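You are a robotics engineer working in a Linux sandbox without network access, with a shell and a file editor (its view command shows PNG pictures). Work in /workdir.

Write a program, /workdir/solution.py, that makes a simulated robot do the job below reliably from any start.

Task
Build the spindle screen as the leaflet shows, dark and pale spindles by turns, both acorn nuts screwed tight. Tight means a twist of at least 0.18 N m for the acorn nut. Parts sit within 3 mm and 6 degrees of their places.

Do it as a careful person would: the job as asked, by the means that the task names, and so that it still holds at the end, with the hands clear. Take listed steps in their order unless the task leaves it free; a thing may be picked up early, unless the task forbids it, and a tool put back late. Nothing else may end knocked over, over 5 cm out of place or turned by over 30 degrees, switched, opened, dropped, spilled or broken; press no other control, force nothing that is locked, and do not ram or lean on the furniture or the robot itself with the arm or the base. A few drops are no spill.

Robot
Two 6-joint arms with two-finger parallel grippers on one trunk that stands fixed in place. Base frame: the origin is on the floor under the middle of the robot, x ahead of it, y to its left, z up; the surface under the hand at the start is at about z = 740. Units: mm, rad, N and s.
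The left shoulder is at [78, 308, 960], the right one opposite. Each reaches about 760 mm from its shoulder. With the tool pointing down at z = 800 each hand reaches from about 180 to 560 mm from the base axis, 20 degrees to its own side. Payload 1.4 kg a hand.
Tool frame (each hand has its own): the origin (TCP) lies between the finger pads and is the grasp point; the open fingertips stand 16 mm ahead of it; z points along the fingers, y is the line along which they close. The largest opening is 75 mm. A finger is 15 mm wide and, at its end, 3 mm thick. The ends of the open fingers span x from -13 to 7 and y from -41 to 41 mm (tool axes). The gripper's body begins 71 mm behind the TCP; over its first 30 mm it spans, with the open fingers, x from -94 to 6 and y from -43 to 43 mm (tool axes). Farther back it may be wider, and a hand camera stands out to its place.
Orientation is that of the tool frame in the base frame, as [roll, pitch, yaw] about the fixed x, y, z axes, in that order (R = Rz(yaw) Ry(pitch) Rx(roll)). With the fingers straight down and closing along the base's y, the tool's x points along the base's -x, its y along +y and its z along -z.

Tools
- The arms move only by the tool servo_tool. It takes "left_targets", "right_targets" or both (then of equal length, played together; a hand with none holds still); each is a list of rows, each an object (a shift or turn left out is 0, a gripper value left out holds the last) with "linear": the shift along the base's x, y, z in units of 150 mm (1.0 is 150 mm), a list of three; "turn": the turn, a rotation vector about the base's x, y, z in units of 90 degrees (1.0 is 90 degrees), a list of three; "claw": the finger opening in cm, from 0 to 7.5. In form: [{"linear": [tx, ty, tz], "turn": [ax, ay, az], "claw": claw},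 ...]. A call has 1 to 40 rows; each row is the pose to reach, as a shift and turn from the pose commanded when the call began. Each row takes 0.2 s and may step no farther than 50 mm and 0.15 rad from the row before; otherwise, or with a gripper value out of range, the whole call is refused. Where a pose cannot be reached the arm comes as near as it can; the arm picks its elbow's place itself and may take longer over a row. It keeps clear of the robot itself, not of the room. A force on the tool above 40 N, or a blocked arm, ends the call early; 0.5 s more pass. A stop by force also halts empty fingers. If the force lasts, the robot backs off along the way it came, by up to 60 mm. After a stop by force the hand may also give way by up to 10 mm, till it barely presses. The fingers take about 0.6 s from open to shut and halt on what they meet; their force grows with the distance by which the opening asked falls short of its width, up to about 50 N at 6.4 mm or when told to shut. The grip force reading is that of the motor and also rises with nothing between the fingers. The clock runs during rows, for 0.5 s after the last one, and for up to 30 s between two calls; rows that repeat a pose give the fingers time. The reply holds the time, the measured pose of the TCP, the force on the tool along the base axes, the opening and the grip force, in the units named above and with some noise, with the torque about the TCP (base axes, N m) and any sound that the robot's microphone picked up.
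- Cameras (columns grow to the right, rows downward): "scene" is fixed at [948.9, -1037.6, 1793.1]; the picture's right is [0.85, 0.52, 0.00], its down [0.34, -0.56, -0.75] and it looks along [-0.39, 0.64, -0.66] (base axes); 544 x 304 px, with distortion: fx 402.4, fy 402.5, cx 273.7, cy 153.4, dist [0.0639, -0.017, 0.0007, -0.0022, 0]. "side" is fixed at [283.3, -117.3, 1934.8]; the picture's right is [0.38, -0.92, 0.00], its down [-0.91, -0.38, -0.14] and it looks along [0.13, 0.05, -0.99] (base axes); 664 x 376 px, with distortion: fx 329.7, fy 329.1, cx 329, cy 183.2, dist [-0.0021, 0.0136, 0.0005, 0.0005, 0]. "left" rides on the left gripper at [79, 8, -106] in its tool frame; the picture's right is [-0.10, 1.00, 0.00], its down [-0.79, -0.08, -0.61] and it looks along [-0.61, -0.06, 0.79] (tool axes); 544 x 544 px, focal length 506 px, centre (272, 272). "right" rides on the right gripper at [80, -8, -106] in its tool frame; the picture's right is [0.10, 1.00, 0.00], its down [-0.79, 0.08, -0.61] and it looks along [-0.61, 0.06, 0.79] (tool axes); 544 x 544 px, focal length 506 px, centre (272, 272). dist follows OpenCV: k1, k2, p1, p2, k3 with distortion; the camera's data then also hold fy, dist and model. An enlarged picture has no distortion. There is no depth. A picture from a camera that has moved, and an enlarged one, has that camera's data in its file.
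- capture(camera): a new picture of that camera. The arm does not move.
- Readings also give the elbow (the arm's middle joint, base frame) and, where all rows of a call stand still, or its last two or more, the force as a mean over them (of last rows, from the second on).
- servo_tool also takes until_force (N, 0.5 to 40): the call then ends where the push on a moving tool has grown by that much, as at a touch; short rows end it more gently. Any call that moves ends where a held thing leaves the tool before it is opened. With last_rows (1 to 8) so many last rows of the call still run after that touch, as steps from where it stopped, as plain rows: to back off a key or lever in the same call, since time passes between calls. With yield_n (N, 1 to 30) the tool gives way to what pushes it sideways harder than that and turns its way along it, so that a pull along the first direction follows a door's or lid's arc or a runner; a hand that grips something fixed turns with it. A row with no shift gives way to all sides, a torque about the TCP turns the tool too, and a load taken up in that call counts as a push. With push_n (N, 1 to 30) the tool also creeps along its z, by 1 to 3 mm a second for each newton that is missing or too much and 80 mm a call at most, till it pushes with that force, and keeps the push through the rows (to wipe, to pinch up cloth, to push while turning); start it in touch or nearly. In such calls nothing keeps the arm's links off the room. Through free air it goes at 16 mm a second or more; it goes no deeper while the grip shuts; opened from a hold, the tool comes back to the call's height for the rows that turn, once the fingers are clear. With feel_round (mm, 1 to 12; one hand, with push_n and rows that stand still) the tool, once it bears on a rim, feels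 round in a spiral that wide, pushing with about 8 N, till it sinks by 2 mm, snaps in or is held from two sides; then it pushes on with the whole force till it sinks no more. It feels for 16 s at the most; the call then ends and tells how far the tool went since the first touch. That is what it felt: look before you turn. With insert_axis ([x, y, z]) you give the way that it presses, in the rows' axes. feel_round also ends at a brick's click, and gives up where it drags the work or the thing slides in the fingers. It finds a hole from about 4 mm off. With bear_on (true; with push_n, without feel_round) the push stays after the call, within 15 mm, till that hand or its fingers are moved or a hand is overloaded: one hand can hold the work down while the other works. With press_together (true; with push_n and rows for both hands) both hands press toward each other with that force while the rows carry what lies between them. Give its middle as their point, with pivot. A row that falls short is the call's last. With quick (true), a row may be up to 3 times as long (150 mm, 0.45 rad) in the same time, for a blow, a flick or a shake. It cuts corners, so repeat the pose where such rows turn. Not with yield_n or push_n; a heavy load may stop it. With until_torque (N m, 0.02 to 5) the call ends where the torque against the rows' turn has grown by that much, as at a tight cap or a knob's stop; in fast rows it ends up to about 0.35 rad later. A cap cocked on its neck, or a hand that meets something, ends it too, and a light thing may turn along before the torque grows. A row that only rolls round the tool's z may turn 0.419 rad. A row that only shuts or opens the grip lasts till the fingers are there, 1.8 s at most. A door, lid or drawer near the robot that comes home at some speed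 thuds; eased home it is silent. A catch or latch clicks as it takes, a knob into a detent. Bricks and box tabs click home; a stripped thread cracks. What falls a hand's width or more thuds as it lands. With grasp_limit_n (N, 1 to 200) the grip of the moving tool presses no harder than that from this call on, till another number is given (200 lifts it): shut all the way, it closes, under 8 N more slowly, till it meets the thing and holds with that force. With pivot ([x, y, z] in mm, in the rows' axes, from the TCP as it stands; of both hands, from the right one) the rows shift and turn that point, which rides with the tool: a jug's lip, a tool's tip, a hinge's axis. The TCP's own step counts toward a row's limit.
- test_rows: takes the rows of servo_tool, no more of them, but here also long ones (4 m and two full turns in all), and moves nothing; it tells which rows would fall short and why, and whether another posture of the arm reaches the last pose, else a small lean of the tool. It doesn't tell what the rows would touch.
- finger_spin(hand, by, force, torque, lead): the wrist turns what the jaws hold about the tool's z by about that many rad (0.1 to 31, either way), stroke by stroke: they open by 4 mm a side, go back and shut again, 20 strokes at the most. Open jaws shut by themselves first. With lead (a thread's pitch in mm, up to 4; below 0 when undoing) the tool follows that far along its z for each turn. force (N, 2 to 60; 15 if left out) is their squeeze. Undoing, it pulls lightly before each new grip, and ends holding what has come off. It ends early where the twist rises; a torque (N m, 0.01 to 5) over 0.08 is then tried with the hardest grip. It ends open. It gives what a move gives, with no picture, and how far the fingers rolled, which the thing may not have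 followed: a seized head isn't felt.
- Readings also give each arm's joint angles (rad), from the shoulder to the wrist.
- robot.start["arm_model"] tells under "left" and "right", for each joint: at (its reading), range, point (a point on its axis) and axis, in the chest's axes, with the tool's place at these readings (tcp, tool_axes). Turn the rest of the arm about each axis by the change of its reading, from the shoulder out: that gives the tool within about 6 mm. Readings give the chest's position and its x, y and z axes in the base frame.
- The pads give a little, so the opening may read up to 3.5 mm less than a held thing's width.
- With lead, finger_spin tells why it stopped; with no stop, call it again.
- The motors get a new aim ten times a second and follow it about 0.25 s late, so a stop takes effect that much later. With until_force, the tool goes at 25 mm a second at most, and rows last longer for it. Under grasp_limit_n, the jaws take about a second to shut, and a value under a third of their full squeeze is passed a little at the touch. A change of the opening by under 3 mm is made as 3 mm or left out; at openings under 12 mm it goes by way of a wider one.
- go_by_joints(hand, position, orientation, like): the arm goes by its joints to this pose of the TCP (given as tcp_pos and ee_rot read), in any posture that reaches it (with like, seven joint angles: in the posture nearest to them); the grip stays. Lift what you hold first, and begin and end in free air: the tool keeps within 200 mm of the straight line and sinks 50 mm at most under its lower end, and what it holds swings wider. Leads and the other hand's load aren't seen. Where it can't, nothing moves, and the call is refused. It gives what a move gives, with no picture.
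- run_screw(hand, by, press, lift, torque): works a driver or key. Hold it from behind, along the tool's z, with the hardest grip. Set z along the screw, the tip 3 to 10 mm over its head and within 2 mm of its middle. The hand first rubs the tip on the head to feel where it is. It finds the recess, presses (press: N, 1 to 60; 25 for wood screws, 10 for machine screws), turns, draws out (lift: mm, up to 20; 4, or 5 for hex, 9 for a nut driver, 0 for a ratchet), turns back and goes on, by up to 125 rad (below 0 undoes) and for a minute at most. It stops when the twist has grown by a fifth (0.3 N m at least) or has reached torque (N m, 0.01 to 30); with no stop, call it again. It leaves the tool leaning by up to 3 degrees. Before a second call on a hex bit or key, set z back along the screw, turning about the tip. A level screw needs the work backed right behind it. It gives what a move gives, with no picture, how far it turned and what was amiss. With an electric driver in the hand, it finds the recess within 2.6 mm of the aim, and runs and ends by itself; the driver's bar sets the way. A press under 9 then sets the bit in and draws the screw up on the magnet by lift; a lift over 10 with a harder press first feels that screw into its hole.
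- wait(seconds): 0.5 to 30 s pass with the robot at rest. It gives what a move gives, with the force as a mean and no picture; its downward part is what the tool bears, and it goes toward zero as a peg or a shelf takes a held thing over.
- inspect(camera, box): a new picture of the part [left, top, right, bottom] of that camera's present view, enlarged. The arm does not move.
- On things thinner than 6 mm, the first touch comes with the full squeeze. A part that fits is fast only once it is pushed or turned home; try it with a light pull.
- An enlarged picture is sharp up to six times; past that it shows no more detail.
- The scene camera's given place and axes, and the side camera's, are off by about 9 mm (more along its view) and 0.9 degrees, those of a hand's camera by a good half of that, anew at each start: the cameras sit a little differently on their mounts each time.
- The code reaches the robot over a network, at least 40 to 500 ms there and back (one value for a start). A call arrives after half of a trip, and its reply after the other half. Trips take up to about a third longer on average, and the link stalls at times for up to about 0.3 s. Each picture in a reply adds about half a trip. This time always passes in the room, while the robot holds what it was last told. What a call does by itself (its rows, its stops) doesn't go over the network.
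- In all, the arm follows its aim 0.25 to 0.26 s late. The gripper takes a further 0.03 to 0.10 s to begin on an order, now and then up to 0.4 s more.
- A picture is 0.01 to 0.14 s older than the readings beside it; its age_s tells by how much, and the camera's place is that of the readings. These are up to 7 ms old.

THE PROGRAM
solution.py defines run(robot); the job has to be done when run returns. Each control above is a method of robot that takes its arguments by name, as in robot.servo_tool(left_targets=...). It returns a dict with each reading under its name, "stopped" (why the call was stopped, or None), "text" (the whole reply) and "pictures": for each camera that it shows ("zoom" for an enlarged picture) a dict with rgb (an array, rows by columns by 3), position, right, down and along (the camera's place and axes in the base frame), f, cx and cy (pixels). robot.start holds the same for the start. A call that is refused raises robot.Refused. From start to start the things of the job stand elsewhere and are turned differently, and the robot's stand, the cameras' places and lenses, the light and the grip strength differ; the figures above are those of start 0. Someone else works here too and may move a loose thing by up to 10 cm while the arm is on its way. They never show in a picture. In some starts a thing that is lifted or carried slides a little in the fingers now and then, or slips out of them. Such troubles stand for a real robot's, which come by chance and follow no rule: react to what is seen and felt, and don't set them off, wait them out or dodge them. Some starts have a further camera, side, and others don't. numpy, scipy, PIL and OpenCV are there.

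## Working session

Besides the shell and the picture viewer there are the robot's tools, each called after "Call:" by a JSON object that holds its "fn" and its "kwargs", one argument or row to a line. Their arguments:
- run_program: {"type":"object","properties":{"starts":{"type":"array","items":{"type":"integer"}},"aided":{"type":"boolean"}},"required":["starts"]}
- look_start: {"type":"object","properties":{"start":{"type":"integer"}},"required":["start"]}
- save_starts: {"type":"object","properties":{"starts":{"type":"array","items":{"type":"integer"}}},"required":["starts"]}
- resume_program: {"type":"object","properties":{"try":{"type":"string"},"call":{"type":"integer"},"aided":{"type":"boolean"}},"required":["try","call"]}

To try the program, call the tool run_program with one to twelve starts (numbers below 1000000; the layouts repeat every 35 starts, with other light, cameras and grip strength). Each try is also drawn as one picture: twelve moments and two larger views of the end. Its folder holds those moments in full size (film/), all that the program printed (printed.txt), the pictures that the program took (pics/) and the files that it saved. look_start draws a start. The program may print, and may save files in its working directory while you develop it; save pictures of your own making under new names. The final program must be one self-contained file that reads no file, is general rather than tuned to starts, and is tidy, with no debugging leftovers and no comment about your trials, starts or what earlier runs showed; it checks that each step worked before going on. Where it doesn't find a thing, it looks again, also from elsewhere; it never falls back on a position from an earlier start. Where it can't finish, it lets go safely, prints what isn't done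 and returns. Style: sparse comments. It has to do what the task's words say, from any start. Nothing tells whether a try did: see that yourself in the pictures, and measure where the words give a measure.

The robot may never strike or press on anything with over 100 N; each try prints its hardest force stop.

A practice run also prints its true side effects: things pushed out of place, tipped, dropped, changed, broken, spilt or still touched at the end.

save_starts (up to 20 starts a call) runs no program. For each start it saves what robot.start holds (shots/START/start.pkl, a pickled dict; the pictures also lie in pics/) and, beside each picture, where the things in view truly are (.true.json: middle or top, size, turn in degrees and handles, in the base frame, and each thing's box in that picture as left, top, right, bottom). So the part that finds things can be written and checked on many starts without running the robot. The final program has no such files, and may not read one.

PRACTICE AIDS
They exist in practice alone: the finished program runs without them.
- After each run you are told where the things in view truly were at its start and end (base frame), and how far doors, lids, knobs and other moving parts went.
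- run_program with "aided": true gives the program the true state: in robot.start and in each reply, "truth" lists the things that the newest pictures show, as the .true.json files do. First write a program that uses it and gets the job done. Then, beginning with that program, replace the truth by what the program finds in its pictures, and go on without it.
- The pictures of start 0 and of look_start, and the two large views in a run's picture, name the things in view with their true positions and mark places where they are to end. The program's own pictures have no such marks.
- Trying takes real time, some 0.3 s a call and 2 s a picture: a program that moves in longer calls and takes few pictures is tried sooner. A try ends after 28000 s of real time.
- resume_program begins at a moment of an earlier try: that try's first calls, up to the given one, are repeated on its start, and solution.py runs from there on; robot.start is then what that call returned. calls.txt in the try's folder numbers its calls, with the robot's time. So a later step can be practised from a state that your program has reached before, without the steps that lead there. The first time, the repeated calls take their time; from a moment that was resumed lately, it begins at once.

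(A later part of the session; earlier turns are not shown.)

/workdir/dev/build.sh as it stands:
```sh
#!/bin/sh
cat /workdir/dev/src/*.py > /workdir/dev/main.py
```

```bash
cd /workdir; sed -n 361,700p dev/src/6_job.py; cat /tmp/t3.py; cat /tmp/tab.py; cat dev/util.py
```

```text
    def plan_carry(self):
        here = self.plinth.world()
        yaws = yaw_of(here) + wrap(np.arange(75, 106, 5) * DEG - yaw_of(here), np.pi)
        sites = np.array([flat(x, y, yaw) for x in range(360, 461, 10) for y in range(-120, 121, 15) for yaw in yaws])
        sites = sites[self.strain(sites) < -3]
        costs = np.maximum(self.strain(sites), -25) + 40 * np.abs(sites[:, 0, 0]) + np.array([way(here, T) for T in sites]) / 8
        return self.best_path([[here] + between(here, T, 8) for T in sites], costs,
                              lambda k: {arm: ROD_X * arm.side * np.sign(sites[k][1, 0]) for arm in self.arms})

    def plan_drag(self):
        """With one rod out of reach, the plinth is pulled by the other, and trails."""
        here = self.plinth.world()
        x = -ROD_X * np.sign(here[0, 0])
        paths, costs, arms = [], [], []
        for arm, end in itertools.product(self.arms, itertools.product(range(290, 470, 20), range(0, 280, 20))):
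            path, tail = [here], apply(here, (-1.1 * x, 0, 0))
            for rod in np.linspace(apply(here, (x, 0, 0)), (end[0], end[1] * arm.side, TABLE), 13)[1:]:
                ahead = unit(rod - tail)
                tail = rod - 2.1 * ROD_X * ahead
                path.append(flat(*(rod - ROD_X * ahead)[:2], np.arctan2(ahead[1] * x, ahead[0] * x)))
            far = norm(apply(path[-1], (-x, 0, 0))[:2] - self.other(arm).foot[:2, 3])
            paths, costs, arms = paths + [path], costs + [max(far - 560, 0) + way(here, path[-1]) / 10], arms + [arm]
        return self.best_path(paths, np.array(costs), lambda k: {arms[k]: x})

    def bring_plinth(self, slack=8):
        for _ in range(6):
            if self.strain([self.plinth.world()])[0] < slack:
                return
            path, holds = self.plan_carry() or self.plan_drag() or (None, None)
            if path is None:
                break
            note("MOVE", path[0][:2, 3], np.degrees(yaw_of(path[0])), path[-1][:2, 3], np.degrees(yaw_of(path[-1])), len(holds))
            keep_out = self.footprint(self.plinth, path) | Grid.grown(self.footprint(self.plinth, path[-1:]), 10)
            for body in sorted([self.pierced, self.inlaid, *self.nuts], key=lambda body: (is_rail(body), body.at()[0])):
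                if body.parent is None and self.gap_at(Grid.distance(keep_out), body, [body.world()])[0] < 14:
                    self.stow(body, keep_out)
            if way(self.plinth.world(), path[0]) < 15:
                self.carry(path, holds)
        raise Trouble("the plinth can't be brought within reach")

    def carry(self, path, holds):
        """Lifts the plinth a little by one rod or both, and takes it along the path."""
        for arm in self.arms:
            if arm not in holds:
                self.park(arm)
        for arm, grip in holds.items():
            self.make_way(arm, self.plinth.world() @ grip)
        for arm, grip in holds.items():
            self.close_in(arm, self.plinth, self.plinth.world() @ grip, 32, [])
        self.claw(holds, 0, grasp_limit_n=200)
        note("rods", [arm.opening for arm in holds], [arm.force for arm in holds])
        grips = {arm: inv(self.plinth.world()) @ arm.world() for arm in holds}
        done = all(abs(arm.opening - 9) < 4 for arm in holds)
        stages = [line(self.plinth.world(), raised(self.plinth.world(), 14), 5), [raised(T, 14) for T in path[1:]],
                  line(raised(path[-1], 14), raised(path[-1], -1), 3)]
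        for stage in stages:
            done = done and self.follow({arm: [T @ grip for T in stage] for arm, grip in grips.items()}, step=10, free=False)
            note("   carry", done, [fmt6(difference(stage[-1] @ grip, arm.world())) for arm, grip in grips.items()], [arm.force for arm in holds], [arm.opening for arm in holds])
        rods = [apply(arm.world() @ inv(grip), (0, 0, 0)) for arm, grip in grips.items()]
        first = next(iter(grips))
        yaw = yaw_of(first.world() @ inv(grips[first]))
        self.plinth.put(None, flat(*np.mean(rods, 0)[:2], yaw), spread(4, 0.05, 0.03, 1.5) * (1 if len(holds) == 2 else 4))
        self.claw(holds, 32)
        self.follow({arm: [self.door(arm, arm.world(), [], 32)] for arm in holds}, step=10)
        if not self.confirm(self.plinth):
            raise Trouble("the plinth is not where it was put", self.plinth)
        note("   now", self.plinth.at(), np.degrees(yaw_of(self.plinth.T)))

    def confirm(self, body):
        """Whether a part is where it is thought to be, or near there, seen from up to three sides."""
        point = body.at(0, 0, 20)
        for arm, turn in itertools.islice(zip(itertools.cycle(self.nearest_first(point)), (0, 0, -50, 50)), 3 + any(arm.held for arm in self.arms)):
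            if self.look_at(arm, body.at(0, 0, 20), 300, turn * arm.side, 55).get(body):
                return True
        return False

    def nearest_first(self, point):
        return sorted(self.arms, key=lambda arm: -arm.side * point[1])


# ---------------------------------------------------------------- the job

class Builder(Arranging):
    def survey(self):
        if not all(self.is_parked(arm) for arm in self.arms):
            self.follow({arm: [tool_pose((*arm.world()[:2, 3], 1015), 0, 0.35), self.rest_pose(arm)] for arm in self.arms}, step=30)
        for name in sorted(self.cameras, reverse=True):
            self.explore(self.zoom(name, corners((130, -600, TABLE), (780, 600, TABLE))))
        for arm in self.arms:
            racks = [rack.at() for rack in self.racks.values() if rack.known and rack.at()[1] * arm.side > 0]
            self.travel(arm, self.viewpoint(arm, racks[0] if racks else np.array([480, 350 * arm.side, TABLE]), 300))
            view = self.snap(arm)
            self.calibrate_camera(arm, view)
            self.explore(view)
            self.look_at(arm, self.plinth.at(0, 0, 40) if self.plinth.known else np.array([520, 0, TABLE]), 330)
            self.look_at(arm, np.array([260, 0, TABLE]), 300, -50 * arm.side, 60)
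            if self.plinth.known:
                self.look_at(arm, self.plinth.at(0, 0, 40), 220, -50 * arm.side, 35)
            self.park(arm)
        self.find_missing()

    def find_missing(self):
        """Searches for the parts whose place is unknown: around where they were, then all over the table."""
        spots = [(x, y) for x in (290, 520) for y in (0, 280, -280, 500, -500)]
        for body in [body for body in self.bodies if not body.known]:
            note("MISSING", body, body.at())
            near = [body.at()[:2]] * 2 if body.at()[2] else []
            for k, spot in enumerate(near + spots + spots):
                point = np.r_[spot, TABLE]
                if not body.known and k == 0:
                    for name in self.cameras:
                        self.explore(self.zoom(name, point + corners((-300, -300, 0), (300, 300, 100))))
                if not body.known:
                    arm = self.nearest_first(point)[0]
                    arm = self.other(arm) if arm.held else arm
                    self.look_at(arm, point, 330, self.random.uniform(-50, 50), 65)
            if not body.known:
                raise Trouble(f"the {body.name} can't be found")
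            note("FOUND", body, body.at(), self.confirm(body))

    def fetch(self, bodies, site, rises):
        """Gets one of these parts into a hand that can bring it to the site. Gives the arm and its pose there."""
        for _ in range(4):
            arm = next((arm for arm in self.arms if arm.held), None)
            if arm is None and (choice := self.plan(bodies, site, rises)):
                self.take(*choice)
                arm = choice[0]
            if arm and arm.held in bodies and (stance := self.target(arm, site, rises)) is not None:
                return arm, stance
            if arm:
                self.put_back(arm)
            elif is_rail(bodies[0]) and bodies[0].at()[0] < 225:
                self.draw_out(bodies[0])
            elif "spindle" not in bodies[0].name:
                self.stow(bodies[0])
        raise Trouble(f"no hand can bring the {bodies[0].name} to its place")

    def put_back(self, arm):
        body = arm.held
        if "spindle" not in body.name:
            return self.stow(body)
        for rack, (x, y) in itertools.product(self.racks.values(), SLOTS):
            seat = pose((x, y, PIN))
            if rack.known and all(way(pose(other.T[:3, 3]), seat) > 9 for other in self.riders(rack)):
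                if (stance := self.target(arm, rack.world() @ seat, (0, 30))) is not None:
                    return self.stand(arm, rack, seat, stance)
        raise Trouble(f"there is no place for the {body.name}")

    def stand(self, arm, holder, seat, stance):
        spindle = arm.held
        height = self.insert(arm, holder, seat, stance, PIN)
        self.jostle(holder)
        self.let_go(arm, holder, seat, self.SEATED)
        there = self.look(arm)
        note("stands", height, there.get(spindle), spindle.T[:3, 3] - seat[:3, 3], np.degrees(tilt_of(spindle.T)))
        if not there.get(spindle) or not self.sits(spindle, seat):
            raise Trouble(f"the {spindle.name} does not stand in its hole", spindle)

    @staticmethod
    def sits(body, seat):
        ends = [(x, 0, 0) for x in ((-ROD_X, ROD_X) if is_rail(body) else (0,))]
        return np.abs(apply(body.T, ends) - apply(seat, ends))[:, 2].max() < 2.5 and tilt_of(body.T) < 5 * DEG

    def fill(self, holder, seat, shade):
        there = [spindle for spindle in self.riders(holder) if norm(spindle.T[:2, 3] - seat[:2, 3]) < 9]
        if there and self.sits(there[0], seat):
            return
        spare = [spindle for spindle in self.spindles if shade in spindle.name and spindle.root() is not self.plinth]
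        arm, stance = self.fetch(there or spare, holder.world() @ seat, (0, 30))
        self.stand(arm, holder, seat, stance)

    def fit_rail(self, rail, level):
        seat, mouth = pose(level * UP), ROD_TOP - level
        if rail.parent is self.plinth and self.sits(rail, seat):
            return
        arm, stance = self.fetch([rail], self.plinth.world() @ seat, (0, mouth / 2, mouth + 20))
        height = self.insert(arm, self.plinth, seat, stance, mouth)
        self.jostle(self.plinth)
        self.let_go(arm, self.plinth, raised(seat, max(height, 0) / 2), np.array([0.5, 0.5, 3, 0.5 * DEG, 1 * DEG, 0.15 * DEG]) * np.array([1, 1, 1 + max(height, 0) / 6, 1, 1 + max(height, 0) / 12, 1]))
        helper = self.other(arm)
        seen = [self.look_at(helper, rail.at(0, 0, 0), 330, 0, 25).get(rail), self.look_at(helper, rail.at(0, 0, 0) + (0, 130 * helper.side, 0), 220, 0, 25).get(rail)]
        note("lies", height, seen, difference(seat, rail.T))
        if not any(seen) or not self.sits(rail, seat):
            raise Trouble(f"the {rail.name} is not down on the spindles", rail)

    def fit_nut(self, x):
        seat = pose((x, 0, THREAD_START))
        nut = next((nut for nut in self.nuts if nut.parent is self.plinth and abs(nut.T[0, 3] - x) < 9), None)
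        if nut is None:
            spare = [nut for nut in self.nuts if nut.parent is not self.plinth]
            arm, stance = self.fetch(spare, self.plinth.world() @ seat, (0, 25))
            nut = arm.held
            note("on rod", self.insert(arm, self.plinth, seat, stance, ROD_TOP - THREAD_START))
            self.let_go(arm, self.plinth, seat, spread(0.3, 1, 1, 0))
        arm = self.nearest_first(nut.at())[0]
        self.screw(arm, nut)
        nut.loosen(spread(0.1, 3, 0.3, 0))
        seen = self.look_at(arm, nut.at(), 220, 0, 25).get(nut)
        note("nut", seen, nut.T[:3, 3])
        if not seen or nut.T[2, 3] > NUT_HOME + 2.5:
            raise Trouble("the nut is not down on the rail", nut)

    def screw(self, arm, nut):
        """Turns a nut clockwise, stroke by stroke, till it resists. The grip is one that slips before harm is done."""
        opening, turned = 45, 0.0

        def grip(heading, lean, lower=0.0):
            return tool_pose(nut.at() + (22 + 4 * lean - lower) * UP, heading, lean)

        headings, options = arm.bearing(nut.at()) + np.arange(115, -116, -5) * DEG, []
        for lean in np.arange(10, 41, 10) * DEG:
            home = nut.T[2, 3] - NUT_HOME
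            fine = self.worth(arm, np.array([grip(h, lean, home) for h in headings]), opening, [nut], (0, 12)) > 0.5
            runs = [(min(len(list(itertools.takewhile(bool, fine[k:]))), 34), -abs(k - 6), k) for k in range(len(fine))]
            count, _, k = max(runs)
            options.append((count - 8 * lean, lean, headings[k:k + count]))
        _, lean, arc = max(options, key=lambda option: option[0])
        note("SCREW", np.degrees(lean), len(arc))
        if len(arc) < 8:
            raise Trouble("there is no room to turn the nut")
        self.make_way(arm, grip(arc[0], lean))
        self.close_in(arm, nut, grip(arc[0], lean), opening, [nut])
        while turned < 2 * np.pi * 13:
            squeeze = 40 if turned < 2 * np.pi * 10 else 200
            stroke = np.linspace(arc[0], arc[-1], int((arc[0] - arc[-1]) / 0.125) + 2)[1:]
            lead = PITCH * (arc[0] - stroke) / (2 * np.pi) * (1 if turned else 4)
            done = self.follow({arm: [grip(h, lean, d) for h, d in zip(stroke, lead)]}, 0, 29, False, grasp_limit_n=squeeze, until_torque=0.25)
            note("   stroke", done, turned / 6.28, arm.opening, arm.twist, arm.force, difference(grip(stroke[-1], lean), arm.world()))
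            if abs(arm.opening - 26) > 4:
                self.claw([arm], opening)
                raise Trouble("the nut is not between the fingers", nut)
            heading = arc[0] - (arc[0] - yaw_of(arm.world()) - np.pi + 0.3) % (2 * np.pi) + 0.3
            turned += max(arc[0] - heading, 0.5)
            nut.T = pose((*nut.T[:2, 3], max(nut.T[2, 3] - PITCH * (arc[0] - heading) / (2 * np.pi), NUT_HOME)))
            if not done or arm.twist > 0.3:
                for _ in range(2):
                    self.send({arm: [shifted(arm.command, np.r_[0, 0, 0, -4 * DEG * UP])] * 4})
                    note("   proof", arm.twist, arm.force)
                    if arm.twist > 0.38:
                        self.claw([arm], opening, grasp_limit_n=200)
                        self.jostle(nut)
                        self.follow({arm: [self.door(arm, arm.world(), [nut], opening)]}, step=10)
                        return
            back = np.linspace(heading, arc[0], int(abs(arc[0] - heading) / 0.25) + 2)[1:]
            if not self.follow({arm: [grip(h, lean) for h in back]}, opening, 60, quick=True):
                raise Trouble("the hand was stopped at the nut", nut)
            note("   back", difference(grip(arc[0], lean), arm.world()))
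            if int(turned / np.pi) % 4 == 1:
                self.jostle(nut)
                note("   look", self.look(arm).get(nut), nut.T[:3, 3])
            self.settle(arm, grip(arc[0], lean), 2.0, 2)
        self.claw([arm], opening, grasp_limit_n=200)
        raise Trouble("the nut does not get tight", nut)

    def steps(self):
        yield "finding the parts", self.survey
        yield "bringing the plinth within reach", self.bring_plinth
        for row, holder, top, shades, rail, level in (("lower", self.plinth, PLINTH_TOP, ("dark", "pale"), self.pierced, LOWER_LEVEL),
                                                      ("upper", self.pierced, RAIL_HEIGHT, ("pale", "dark"), self.inlaid, UPPER_LEVEL)):
            for k in (0, 6, 2, 4, 1, 3, 5):
                yield f"spindle {k + 1} of the {row} row", partial(self.fill, holder, pose((HOLES[k], 0, top - PIN)), shades[k % 2])
            yield f"the {rail.name}", partial(self.fit_rail, rail, level)
        yield "the first nut", partial(self.fit_nut, -ROD_X)
        yield "the second nut", partial(self.fit_nut, ROD_X)
        yield "clearing the hands", self.stand_clear

    def stand_clear(self):
        for arm in self.arms:
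            self.park(arm)

    def recover(self, trouble):
        for arm in self.arms:
            if arm.held and (self.failures % 2 == 0 or getattr(trouble, "suspect", None) is arm.held):
                self.put_back(arm)
        for arm in self.arms:
            if not arm.held:
                self.park(arm)
        suspect = getattr(trouble, "suspect", None)
        for body in dict.fromkeys([suspect.root(), suspect]) if suspect else ():
            if body.present() and not isinstance(body.parent, Arm) and not self.confirm(body):
                self.forget(body)
        self.find_missing()

    def persist(self, step):
        """Does a step, sorting out what went wrong between tries."""
        trouble = None
        for self.failures in range(7):
            try:
                if trouble:
                    self.recover(trouble)
                return step()
            except (Trouble, self.robot.Refused) as error:
                note("TROUBLE", repr(error))
                trouble = error
        raise Trouble(str(trouble))


def run(robot):
    builder = Builder(robot)
    steps = list(builder.steps())
    for k, (name, step) in enumerate(steps):
        try:
            builder.persist(step)
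        except Trouble as trouble:
            print(f"Stopped at {name}: {trouble}. Not done: {', '.join(name for name, _ in steps[k:])}.")
            return
    print("The screen is built and both nuts are tight.")


def fmt6(v):
    return v[:3].round(1).tolist(), np.degrees(v[3:]).round(1).tolist()


def note(*values):
    pass
import sys; sys.path.insert(0,'/workdir/dev')
from util import *
out={}
for s in range(int(sys.argv[1]),35,2):
    st=pickle.load(open('/workdir/shots/%d/start.pkl'%s,'rb')); TP=truth(s); w=World(st); vs=[]
    for cam in('side','scene','side'):
        v=View(cam,undist(st['pictures'][cam]),w.cameras[cam]); th=w.explore(v); vs.append(v)
    P=w.plinth.T; G=TP['plinth']@flat(0,0,0 if abs(wrap(yaw_of(P)-yaw_of(TP['plinth'])))<1.5 else np.pi,0)@inv(P)
    bare=np.zeros(Grid.SHAPE,bool)
    for v in vs: bare|=w.colours(v,0)['table']
    w.bare=bare; top=w.table_top(); X=apply(G,Grid.points(0)[top]); k=abs(X[:,1])<400
    print(s,'edge',round(np.percentile(X[k,0],0.2)),'y',X[:,1].min().round(),X[:,1].max().round(),[(b.name[:6],round(np.linalg.norm((G@b.T)[:2,3]-TP[b.name][:2,3])),int(np.degrees(wrap(yaw_of(G@b.T)-yaw_of(TP[b.name]),2*np.pi if 'rack' in b.name else np.pi)))) if b.name in TP else (G@b.T)[:2,3].round().astype(int).tolist() for b in w.loose[1:] if b.known],flush=True)
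    out[s]=dict(edge=np.percentile(X[k,0],0.2),nuts=[(G@b.T)[:2,3] for b in w.nuts if b.known],bare=apply(G,Grid.points(0)[bare]))
pickle.dump(out,open('/tmp/lay%s.pkl'%sys.argv[1],'wb'))
import sys; sys.path.insert(0,'/workdir/dev')
import json,glob
from calib import *
for s in range(35):
    tr={}
    for f in glob.glob(f'shots/{s}/pics/*.true.json'):
        j=json.load(open(f)); j=j if isinstance(j,list) else j.get('things',j)
        for t in j: tr[(t['name'],tuple(t['centre']))]=t
    tr=list(tr.values())
    try: TP=truth_poses(tr)
    except Exception as e: print(s,'err',e); continue
    print(s,' | '.join('%s %4d %4d %4d'%(n[:3],*TP[n][:2,3],np.degrees(np.arctan2(TP[n][1,0],TP[n][0,0]))) if n in TP else n[:3]+' ?' for n in('screen plinth','pierced rail','inlaid rail','ball spindle','bobbin spindle')))
import os; os.environ['OMP_NUM_THREADS']='1'; os.environ['OPENBLAS_NUM_THREADS']='1'
import sys,pickle,json,glob,time; sys.path.insert(0,'/workdir/dev')
import main as M; from main import *
from show import sheet,lab,plot
cv2.setNumThreads(1)
np.set_printoptions(precision=2,suppress=True,linewidth=170)
def truth(s):
    import calib
    tr={}
    for f in glob.glob(f'/workdir/shots/{s%35}/pics/*.true.json'):
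        for t in json.load(open(f))['things']: tr[(t['name'],tuple(t['centre']))]=t
    T=calib.truth_poses(list(tr.values()))
    return {'plinth':T['screen plinth'],'pierced rail':T['pierced rail'],'inlaid rail':T['inlaid rail'],'dark rack':T['ball spindle'],'pale rack':T['bobbin spindle']}
def undist(p):
    if 'dist' not in p: return p
    K=np.array([[p['f'],0,p['cx']-.5],[0,p['fy'],p['cy']-.5],[0,0,1]]); K2=K.copy(); K2[1,1]=p['f']
    return {**p,'rgb':cv2.undistort(p['rgb'],K,np.array(p['dist']),None,K2)}
def overlay(w,view,there=None,z=1,text='',bodies=None,screened=True):
    im=cv2.resize((255*(view.rgb/255.)**0.75).astype(np.uint8),None,fx=z,fy=z,interpolation=cv2.INTER_CUBIC)
    for b,(X,n) in w.outlines(view,bodies or w.bodies,screened).items():
        col=(0,255,0) if there is None or there.get(b) else (255,0,255)
        for p in view.project(apply(b.world(),X))[0]: cv2.circle(im,(int((p[0]*z-.5)*16),int((p[1]*z-.5)*16)),10,col,-1,cv2.LINE_AA,4)
    cv2.putText(im,str(text),(4,16),0,0.55,(255,255,0),1,cv2.LINE_AA); return im
def classes(c):
    im=np.zeros(Grid.SHAPE+(3,),np.uint8)
    for k,col in(('table',(40,60,160)),('red',(220,40,40)),('yellow',(230,220,40)),('bright',(255,255,255))): im[c[k]]=col
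    return np.ascontiguousarray(im[::-1,::-1])
```

```bash
cd /workdir; sed -i 's/w.colours(v,0)/w.colours(v)/' /tmp/t3.py; cp /tmp/lay0.pkl /tmp/lay0_old.pkl; cp /tmp/lay1.pkl /tmp/lay1_old.pkl; sh dev/build.sh; (time python /tmp/t3.py 0) > /tmp/o0.txt 2>&1 & (cd /workdir; time python /tmp/t3.py 1) > /tmp/o1.txt 2>&1; wait; cat /tmp/o0.txt /tmp/o1.txt
```

```text
/workdir/dev/main.py:681: RuntimeWarning: overflow encountered in multiply
  return cls.CELL * cv2.distanceTransform(np.uint8(mask == 0), cv2.DIST_L2, 5)
0 edge 251 y -730.0 591.0 [('inlaid', 3, 0), ('pierce', 2, 0), ('dark r', 2, 0), ('pale r', 1, 0), [386, 142], [316, -341]]
2 edge 249 y -711.0 694.0 [('inlaid', 3, -1), ('pierce', 3, 0), ('dark r', 2, 0), ('pale r', 5, 0), [410, 360], [345, -277]]
4 edge 164 y -591.0 719.0 [('inlaid', 3, 0), ('pierce', 0, 0), ('dark r', 2, 0), ('pale r', 0, 0), [224, -144]]
6 edge 157 y -694.0 698.0 [('inlaid', 3, -1), ('pierce', 0, 0), ('dark r', 3, 0), ('pale r', 3, 0), [200, -174], [319, 214]]
8 edge 255 y -729.0 644.0 [('inlaid', 1, 0), ('pierce', 1, 0), ('dark r', 2, 0), ('pale r', 2, 0), [411, 186], [343, -339]]
10 edge 203 y -717.0 599.0 [('inlaid', 6, 0), ('pierce', 1, 0), ('dark r', 2, 0), ('pale r', 40, 3), [329, 229], [617, -483]]
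12 edge 160 y -719.0 641.0 [('inlaid', 0, 0), ('pierce', 0, 0), ('dark r', 2, 0), ('pale r', 2, 0), [377, 196], [294, -313]]
14 edge 206 y -724.0 649.0 [('inlaid', 2, 0), ('pierce', 0, 0), ('dark r', 2, 0), ('pale r', 2, 0), [334, 229], [249, -365]]
16 edge 153 y -698.0 709.0 [('inlaid', 9, 1), ('pierce', 10, 0), ('dark r', 10, 0), ('pale r', 9, 0), [310, -176], [251, 233]]
18 edge 253 y -689.0 695.0 [('inlaid', 2, 0), ('pierce', 1, 0), ('dark r', 2, 0), ('pale r', 1, 0), [424, 213], [384, -314]]
20 edge 205 y -719.0 638.0 [('inlaid', 1, 0), ('pierce', 1, 0), ('dark r', 1, 0), ('pale r', 2, 0), [291, 281], [248, -185]]
22 edge 253 y -718.0 591.0 [('inlaid', 3, 0), ('pierce', 2, 0), ('dark r', 0, 0), ('pale r', 2, 0), [313, 196], [327, -395]]
24 edge 154 y -588.0 705.0 [('inlaid', 5, 1), ('pierce', 1, 0), ('dark r', 2, 0), ('pale r', 3, 0), [247, -216]]
26 edge 110 y -644.0 712.0 [('inlaid', 7, 1), ('pierce', 2, 0), ('dark r', 0, 0), ('pale r', 2, 0), [249, -181], [321, -238]]
28 edge 204 y -723.0 602.0 [('inlaid', 2, 0), ('pierce', 1, 0), ('dark r', 3, 0), ('pale r', 2, 0), [382, 219], [353, -460]]
30 edge 206 y -721.0 592.0 [('inlaid', 3, 0), ('pierce', 1, 0), ('dark r', 1, 0), ('pale r', 3, 0), [351, -330], [262, 71]]
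32 edge 158 y -722.0 597.0 [('inlaid', 1, 0), ('pierce', 1, 0), ('dark r', 2, 0), ('pale r', 1, 0), [281, 136], [257, -418]]
34 edge 250 y -703.0 590.0 [('inlaid', 5, 0), ('pierce', 2, 0), ('dark r', 2, 0), ('pale r', 2, 0), [335, 211], [318, -338]]

real	3m54.935s
user	3m49.881s
sys	0m1.925s
/workdir/dev/main.py:681: RuntimeWarning: overflow encountered in multiply
  return cls.CELL * cv2.distanceTransform(np.uint8(mask == 0), cv2.DIST_L2, 5)
1 edge 197 y -708.0 691.0 [('inlaid', 6, 0), ('pierce', 3, 0), ('dark r', 3, 0), ('pale r', 2, 0), [269, 172], [275, -246]]
3 edge 150 y -594.0 727.0 [('inlaid', 5, 0), ('pierce', 1, 0), ('dark r', 3, 0), ('pale r', 2, 1), [261, -108], [298, 460]]
5 edge 253 y -720.0 691.0 [('inlaid', 3, 0), ('pierce', 1, 0), ('dark r', 1, 0), ('pale r', 3, 0), [305, -235], [331, 332]]
7 edge 203 y -589.0 710.0 [('inlaid', 1, 0), ('pierce', 0, 0), ('dark r', 2, 0), ('pale r', 1, 0), [435, 419], [281, -128]]
9 edge 157 y -710.0 691.0 [('inlaid', 6, 2), ('pierce', 0, 0), ('dark r', 2, 0), ('pale r', 7, 178), [219, -236], [234, 265]]
11 edge 156 y -695.0 696.0 [('inlaid', 2, 0), ('pierce', 1, 0), ('dark r', 1, 0), ('pale r', 2, 0), [366, 103]]
13 edge 202 y -722.0 637.0 [('inlaid', 4, 0), ('pierce', 2, 0), ('dark r', 2, 0), ('pale r', 2, 0), [359, -318]]
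15 edge 205 y -642.0 716.0 [('inlaid', 1, 0), ('pierce', 1, 0), ('dark r', 1, 0), ('pale r', 1, 0), [441, 386], [237, -216]]
17 edge 118 y -596.0 722.0 [('inlaid', 15, 5), ('pierce', 1, 0), ('dark r', 3, 0), ('pale r', 1, 0), [185, -163]]
19 edge 153 y -689.0 707.0 [('inlaid', 4, -1), ('pierce', 0, 0), ('dark r', 1, 0), ('pale r', 1, 0), [207, 308], [272, -177]]
21 edge 189 y -713.0 693.0 [('inlaid', 13, -1), ('pierce', 5, 0), ('dark r', 14, 0), ('pale r', 13, 0), [249, 351], [360, -336]]
23 edge 251 y -645.0 714.0 [('inlaid', 4, 0), ('pierce', 3, 0), ('dark r', 3, 0), ('pale r', 2, 0), [340, 383]]
25 edge 201 y -724.0 642.0 [('inlaid', 2, 0), ('pierce', 1, 0), ('dark r', 3, 0), ('pale r', 3, 0), [373, 242], [280, -292]]
27 edge 192 y -596.0 722.0 [('inlaid', 3, -1), ('pierce', 2, 0), ('dark r', 2, 0), ('pale r', 4, 0), [277, -153], [252, 401]]
29 edge 254 y -726.0 646.0 [('inlaid', 4, 0), ('pierce', 2, 0), ('dark r', 3, 0), ('pale r', 3, 0), [430, -413], [324, 157]]
31 edge 250 y -643.0 716.0 [('inlaid', 4, 0), ('pierce', 13, 0), ('dark r', 2, 0), ('pale r', 1, 0), [345, -219], [337, 328]]
33 edge 250 y -648.0 711.0 [('inlaid', 7, 1), ('pierce', 2, 0), ('dark r', 3, 0), ('pale r', 0, 0), [366, 325], [300, -197]]

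real	3m46.082s
user	3m40.423s
sys	0m2.123s
```

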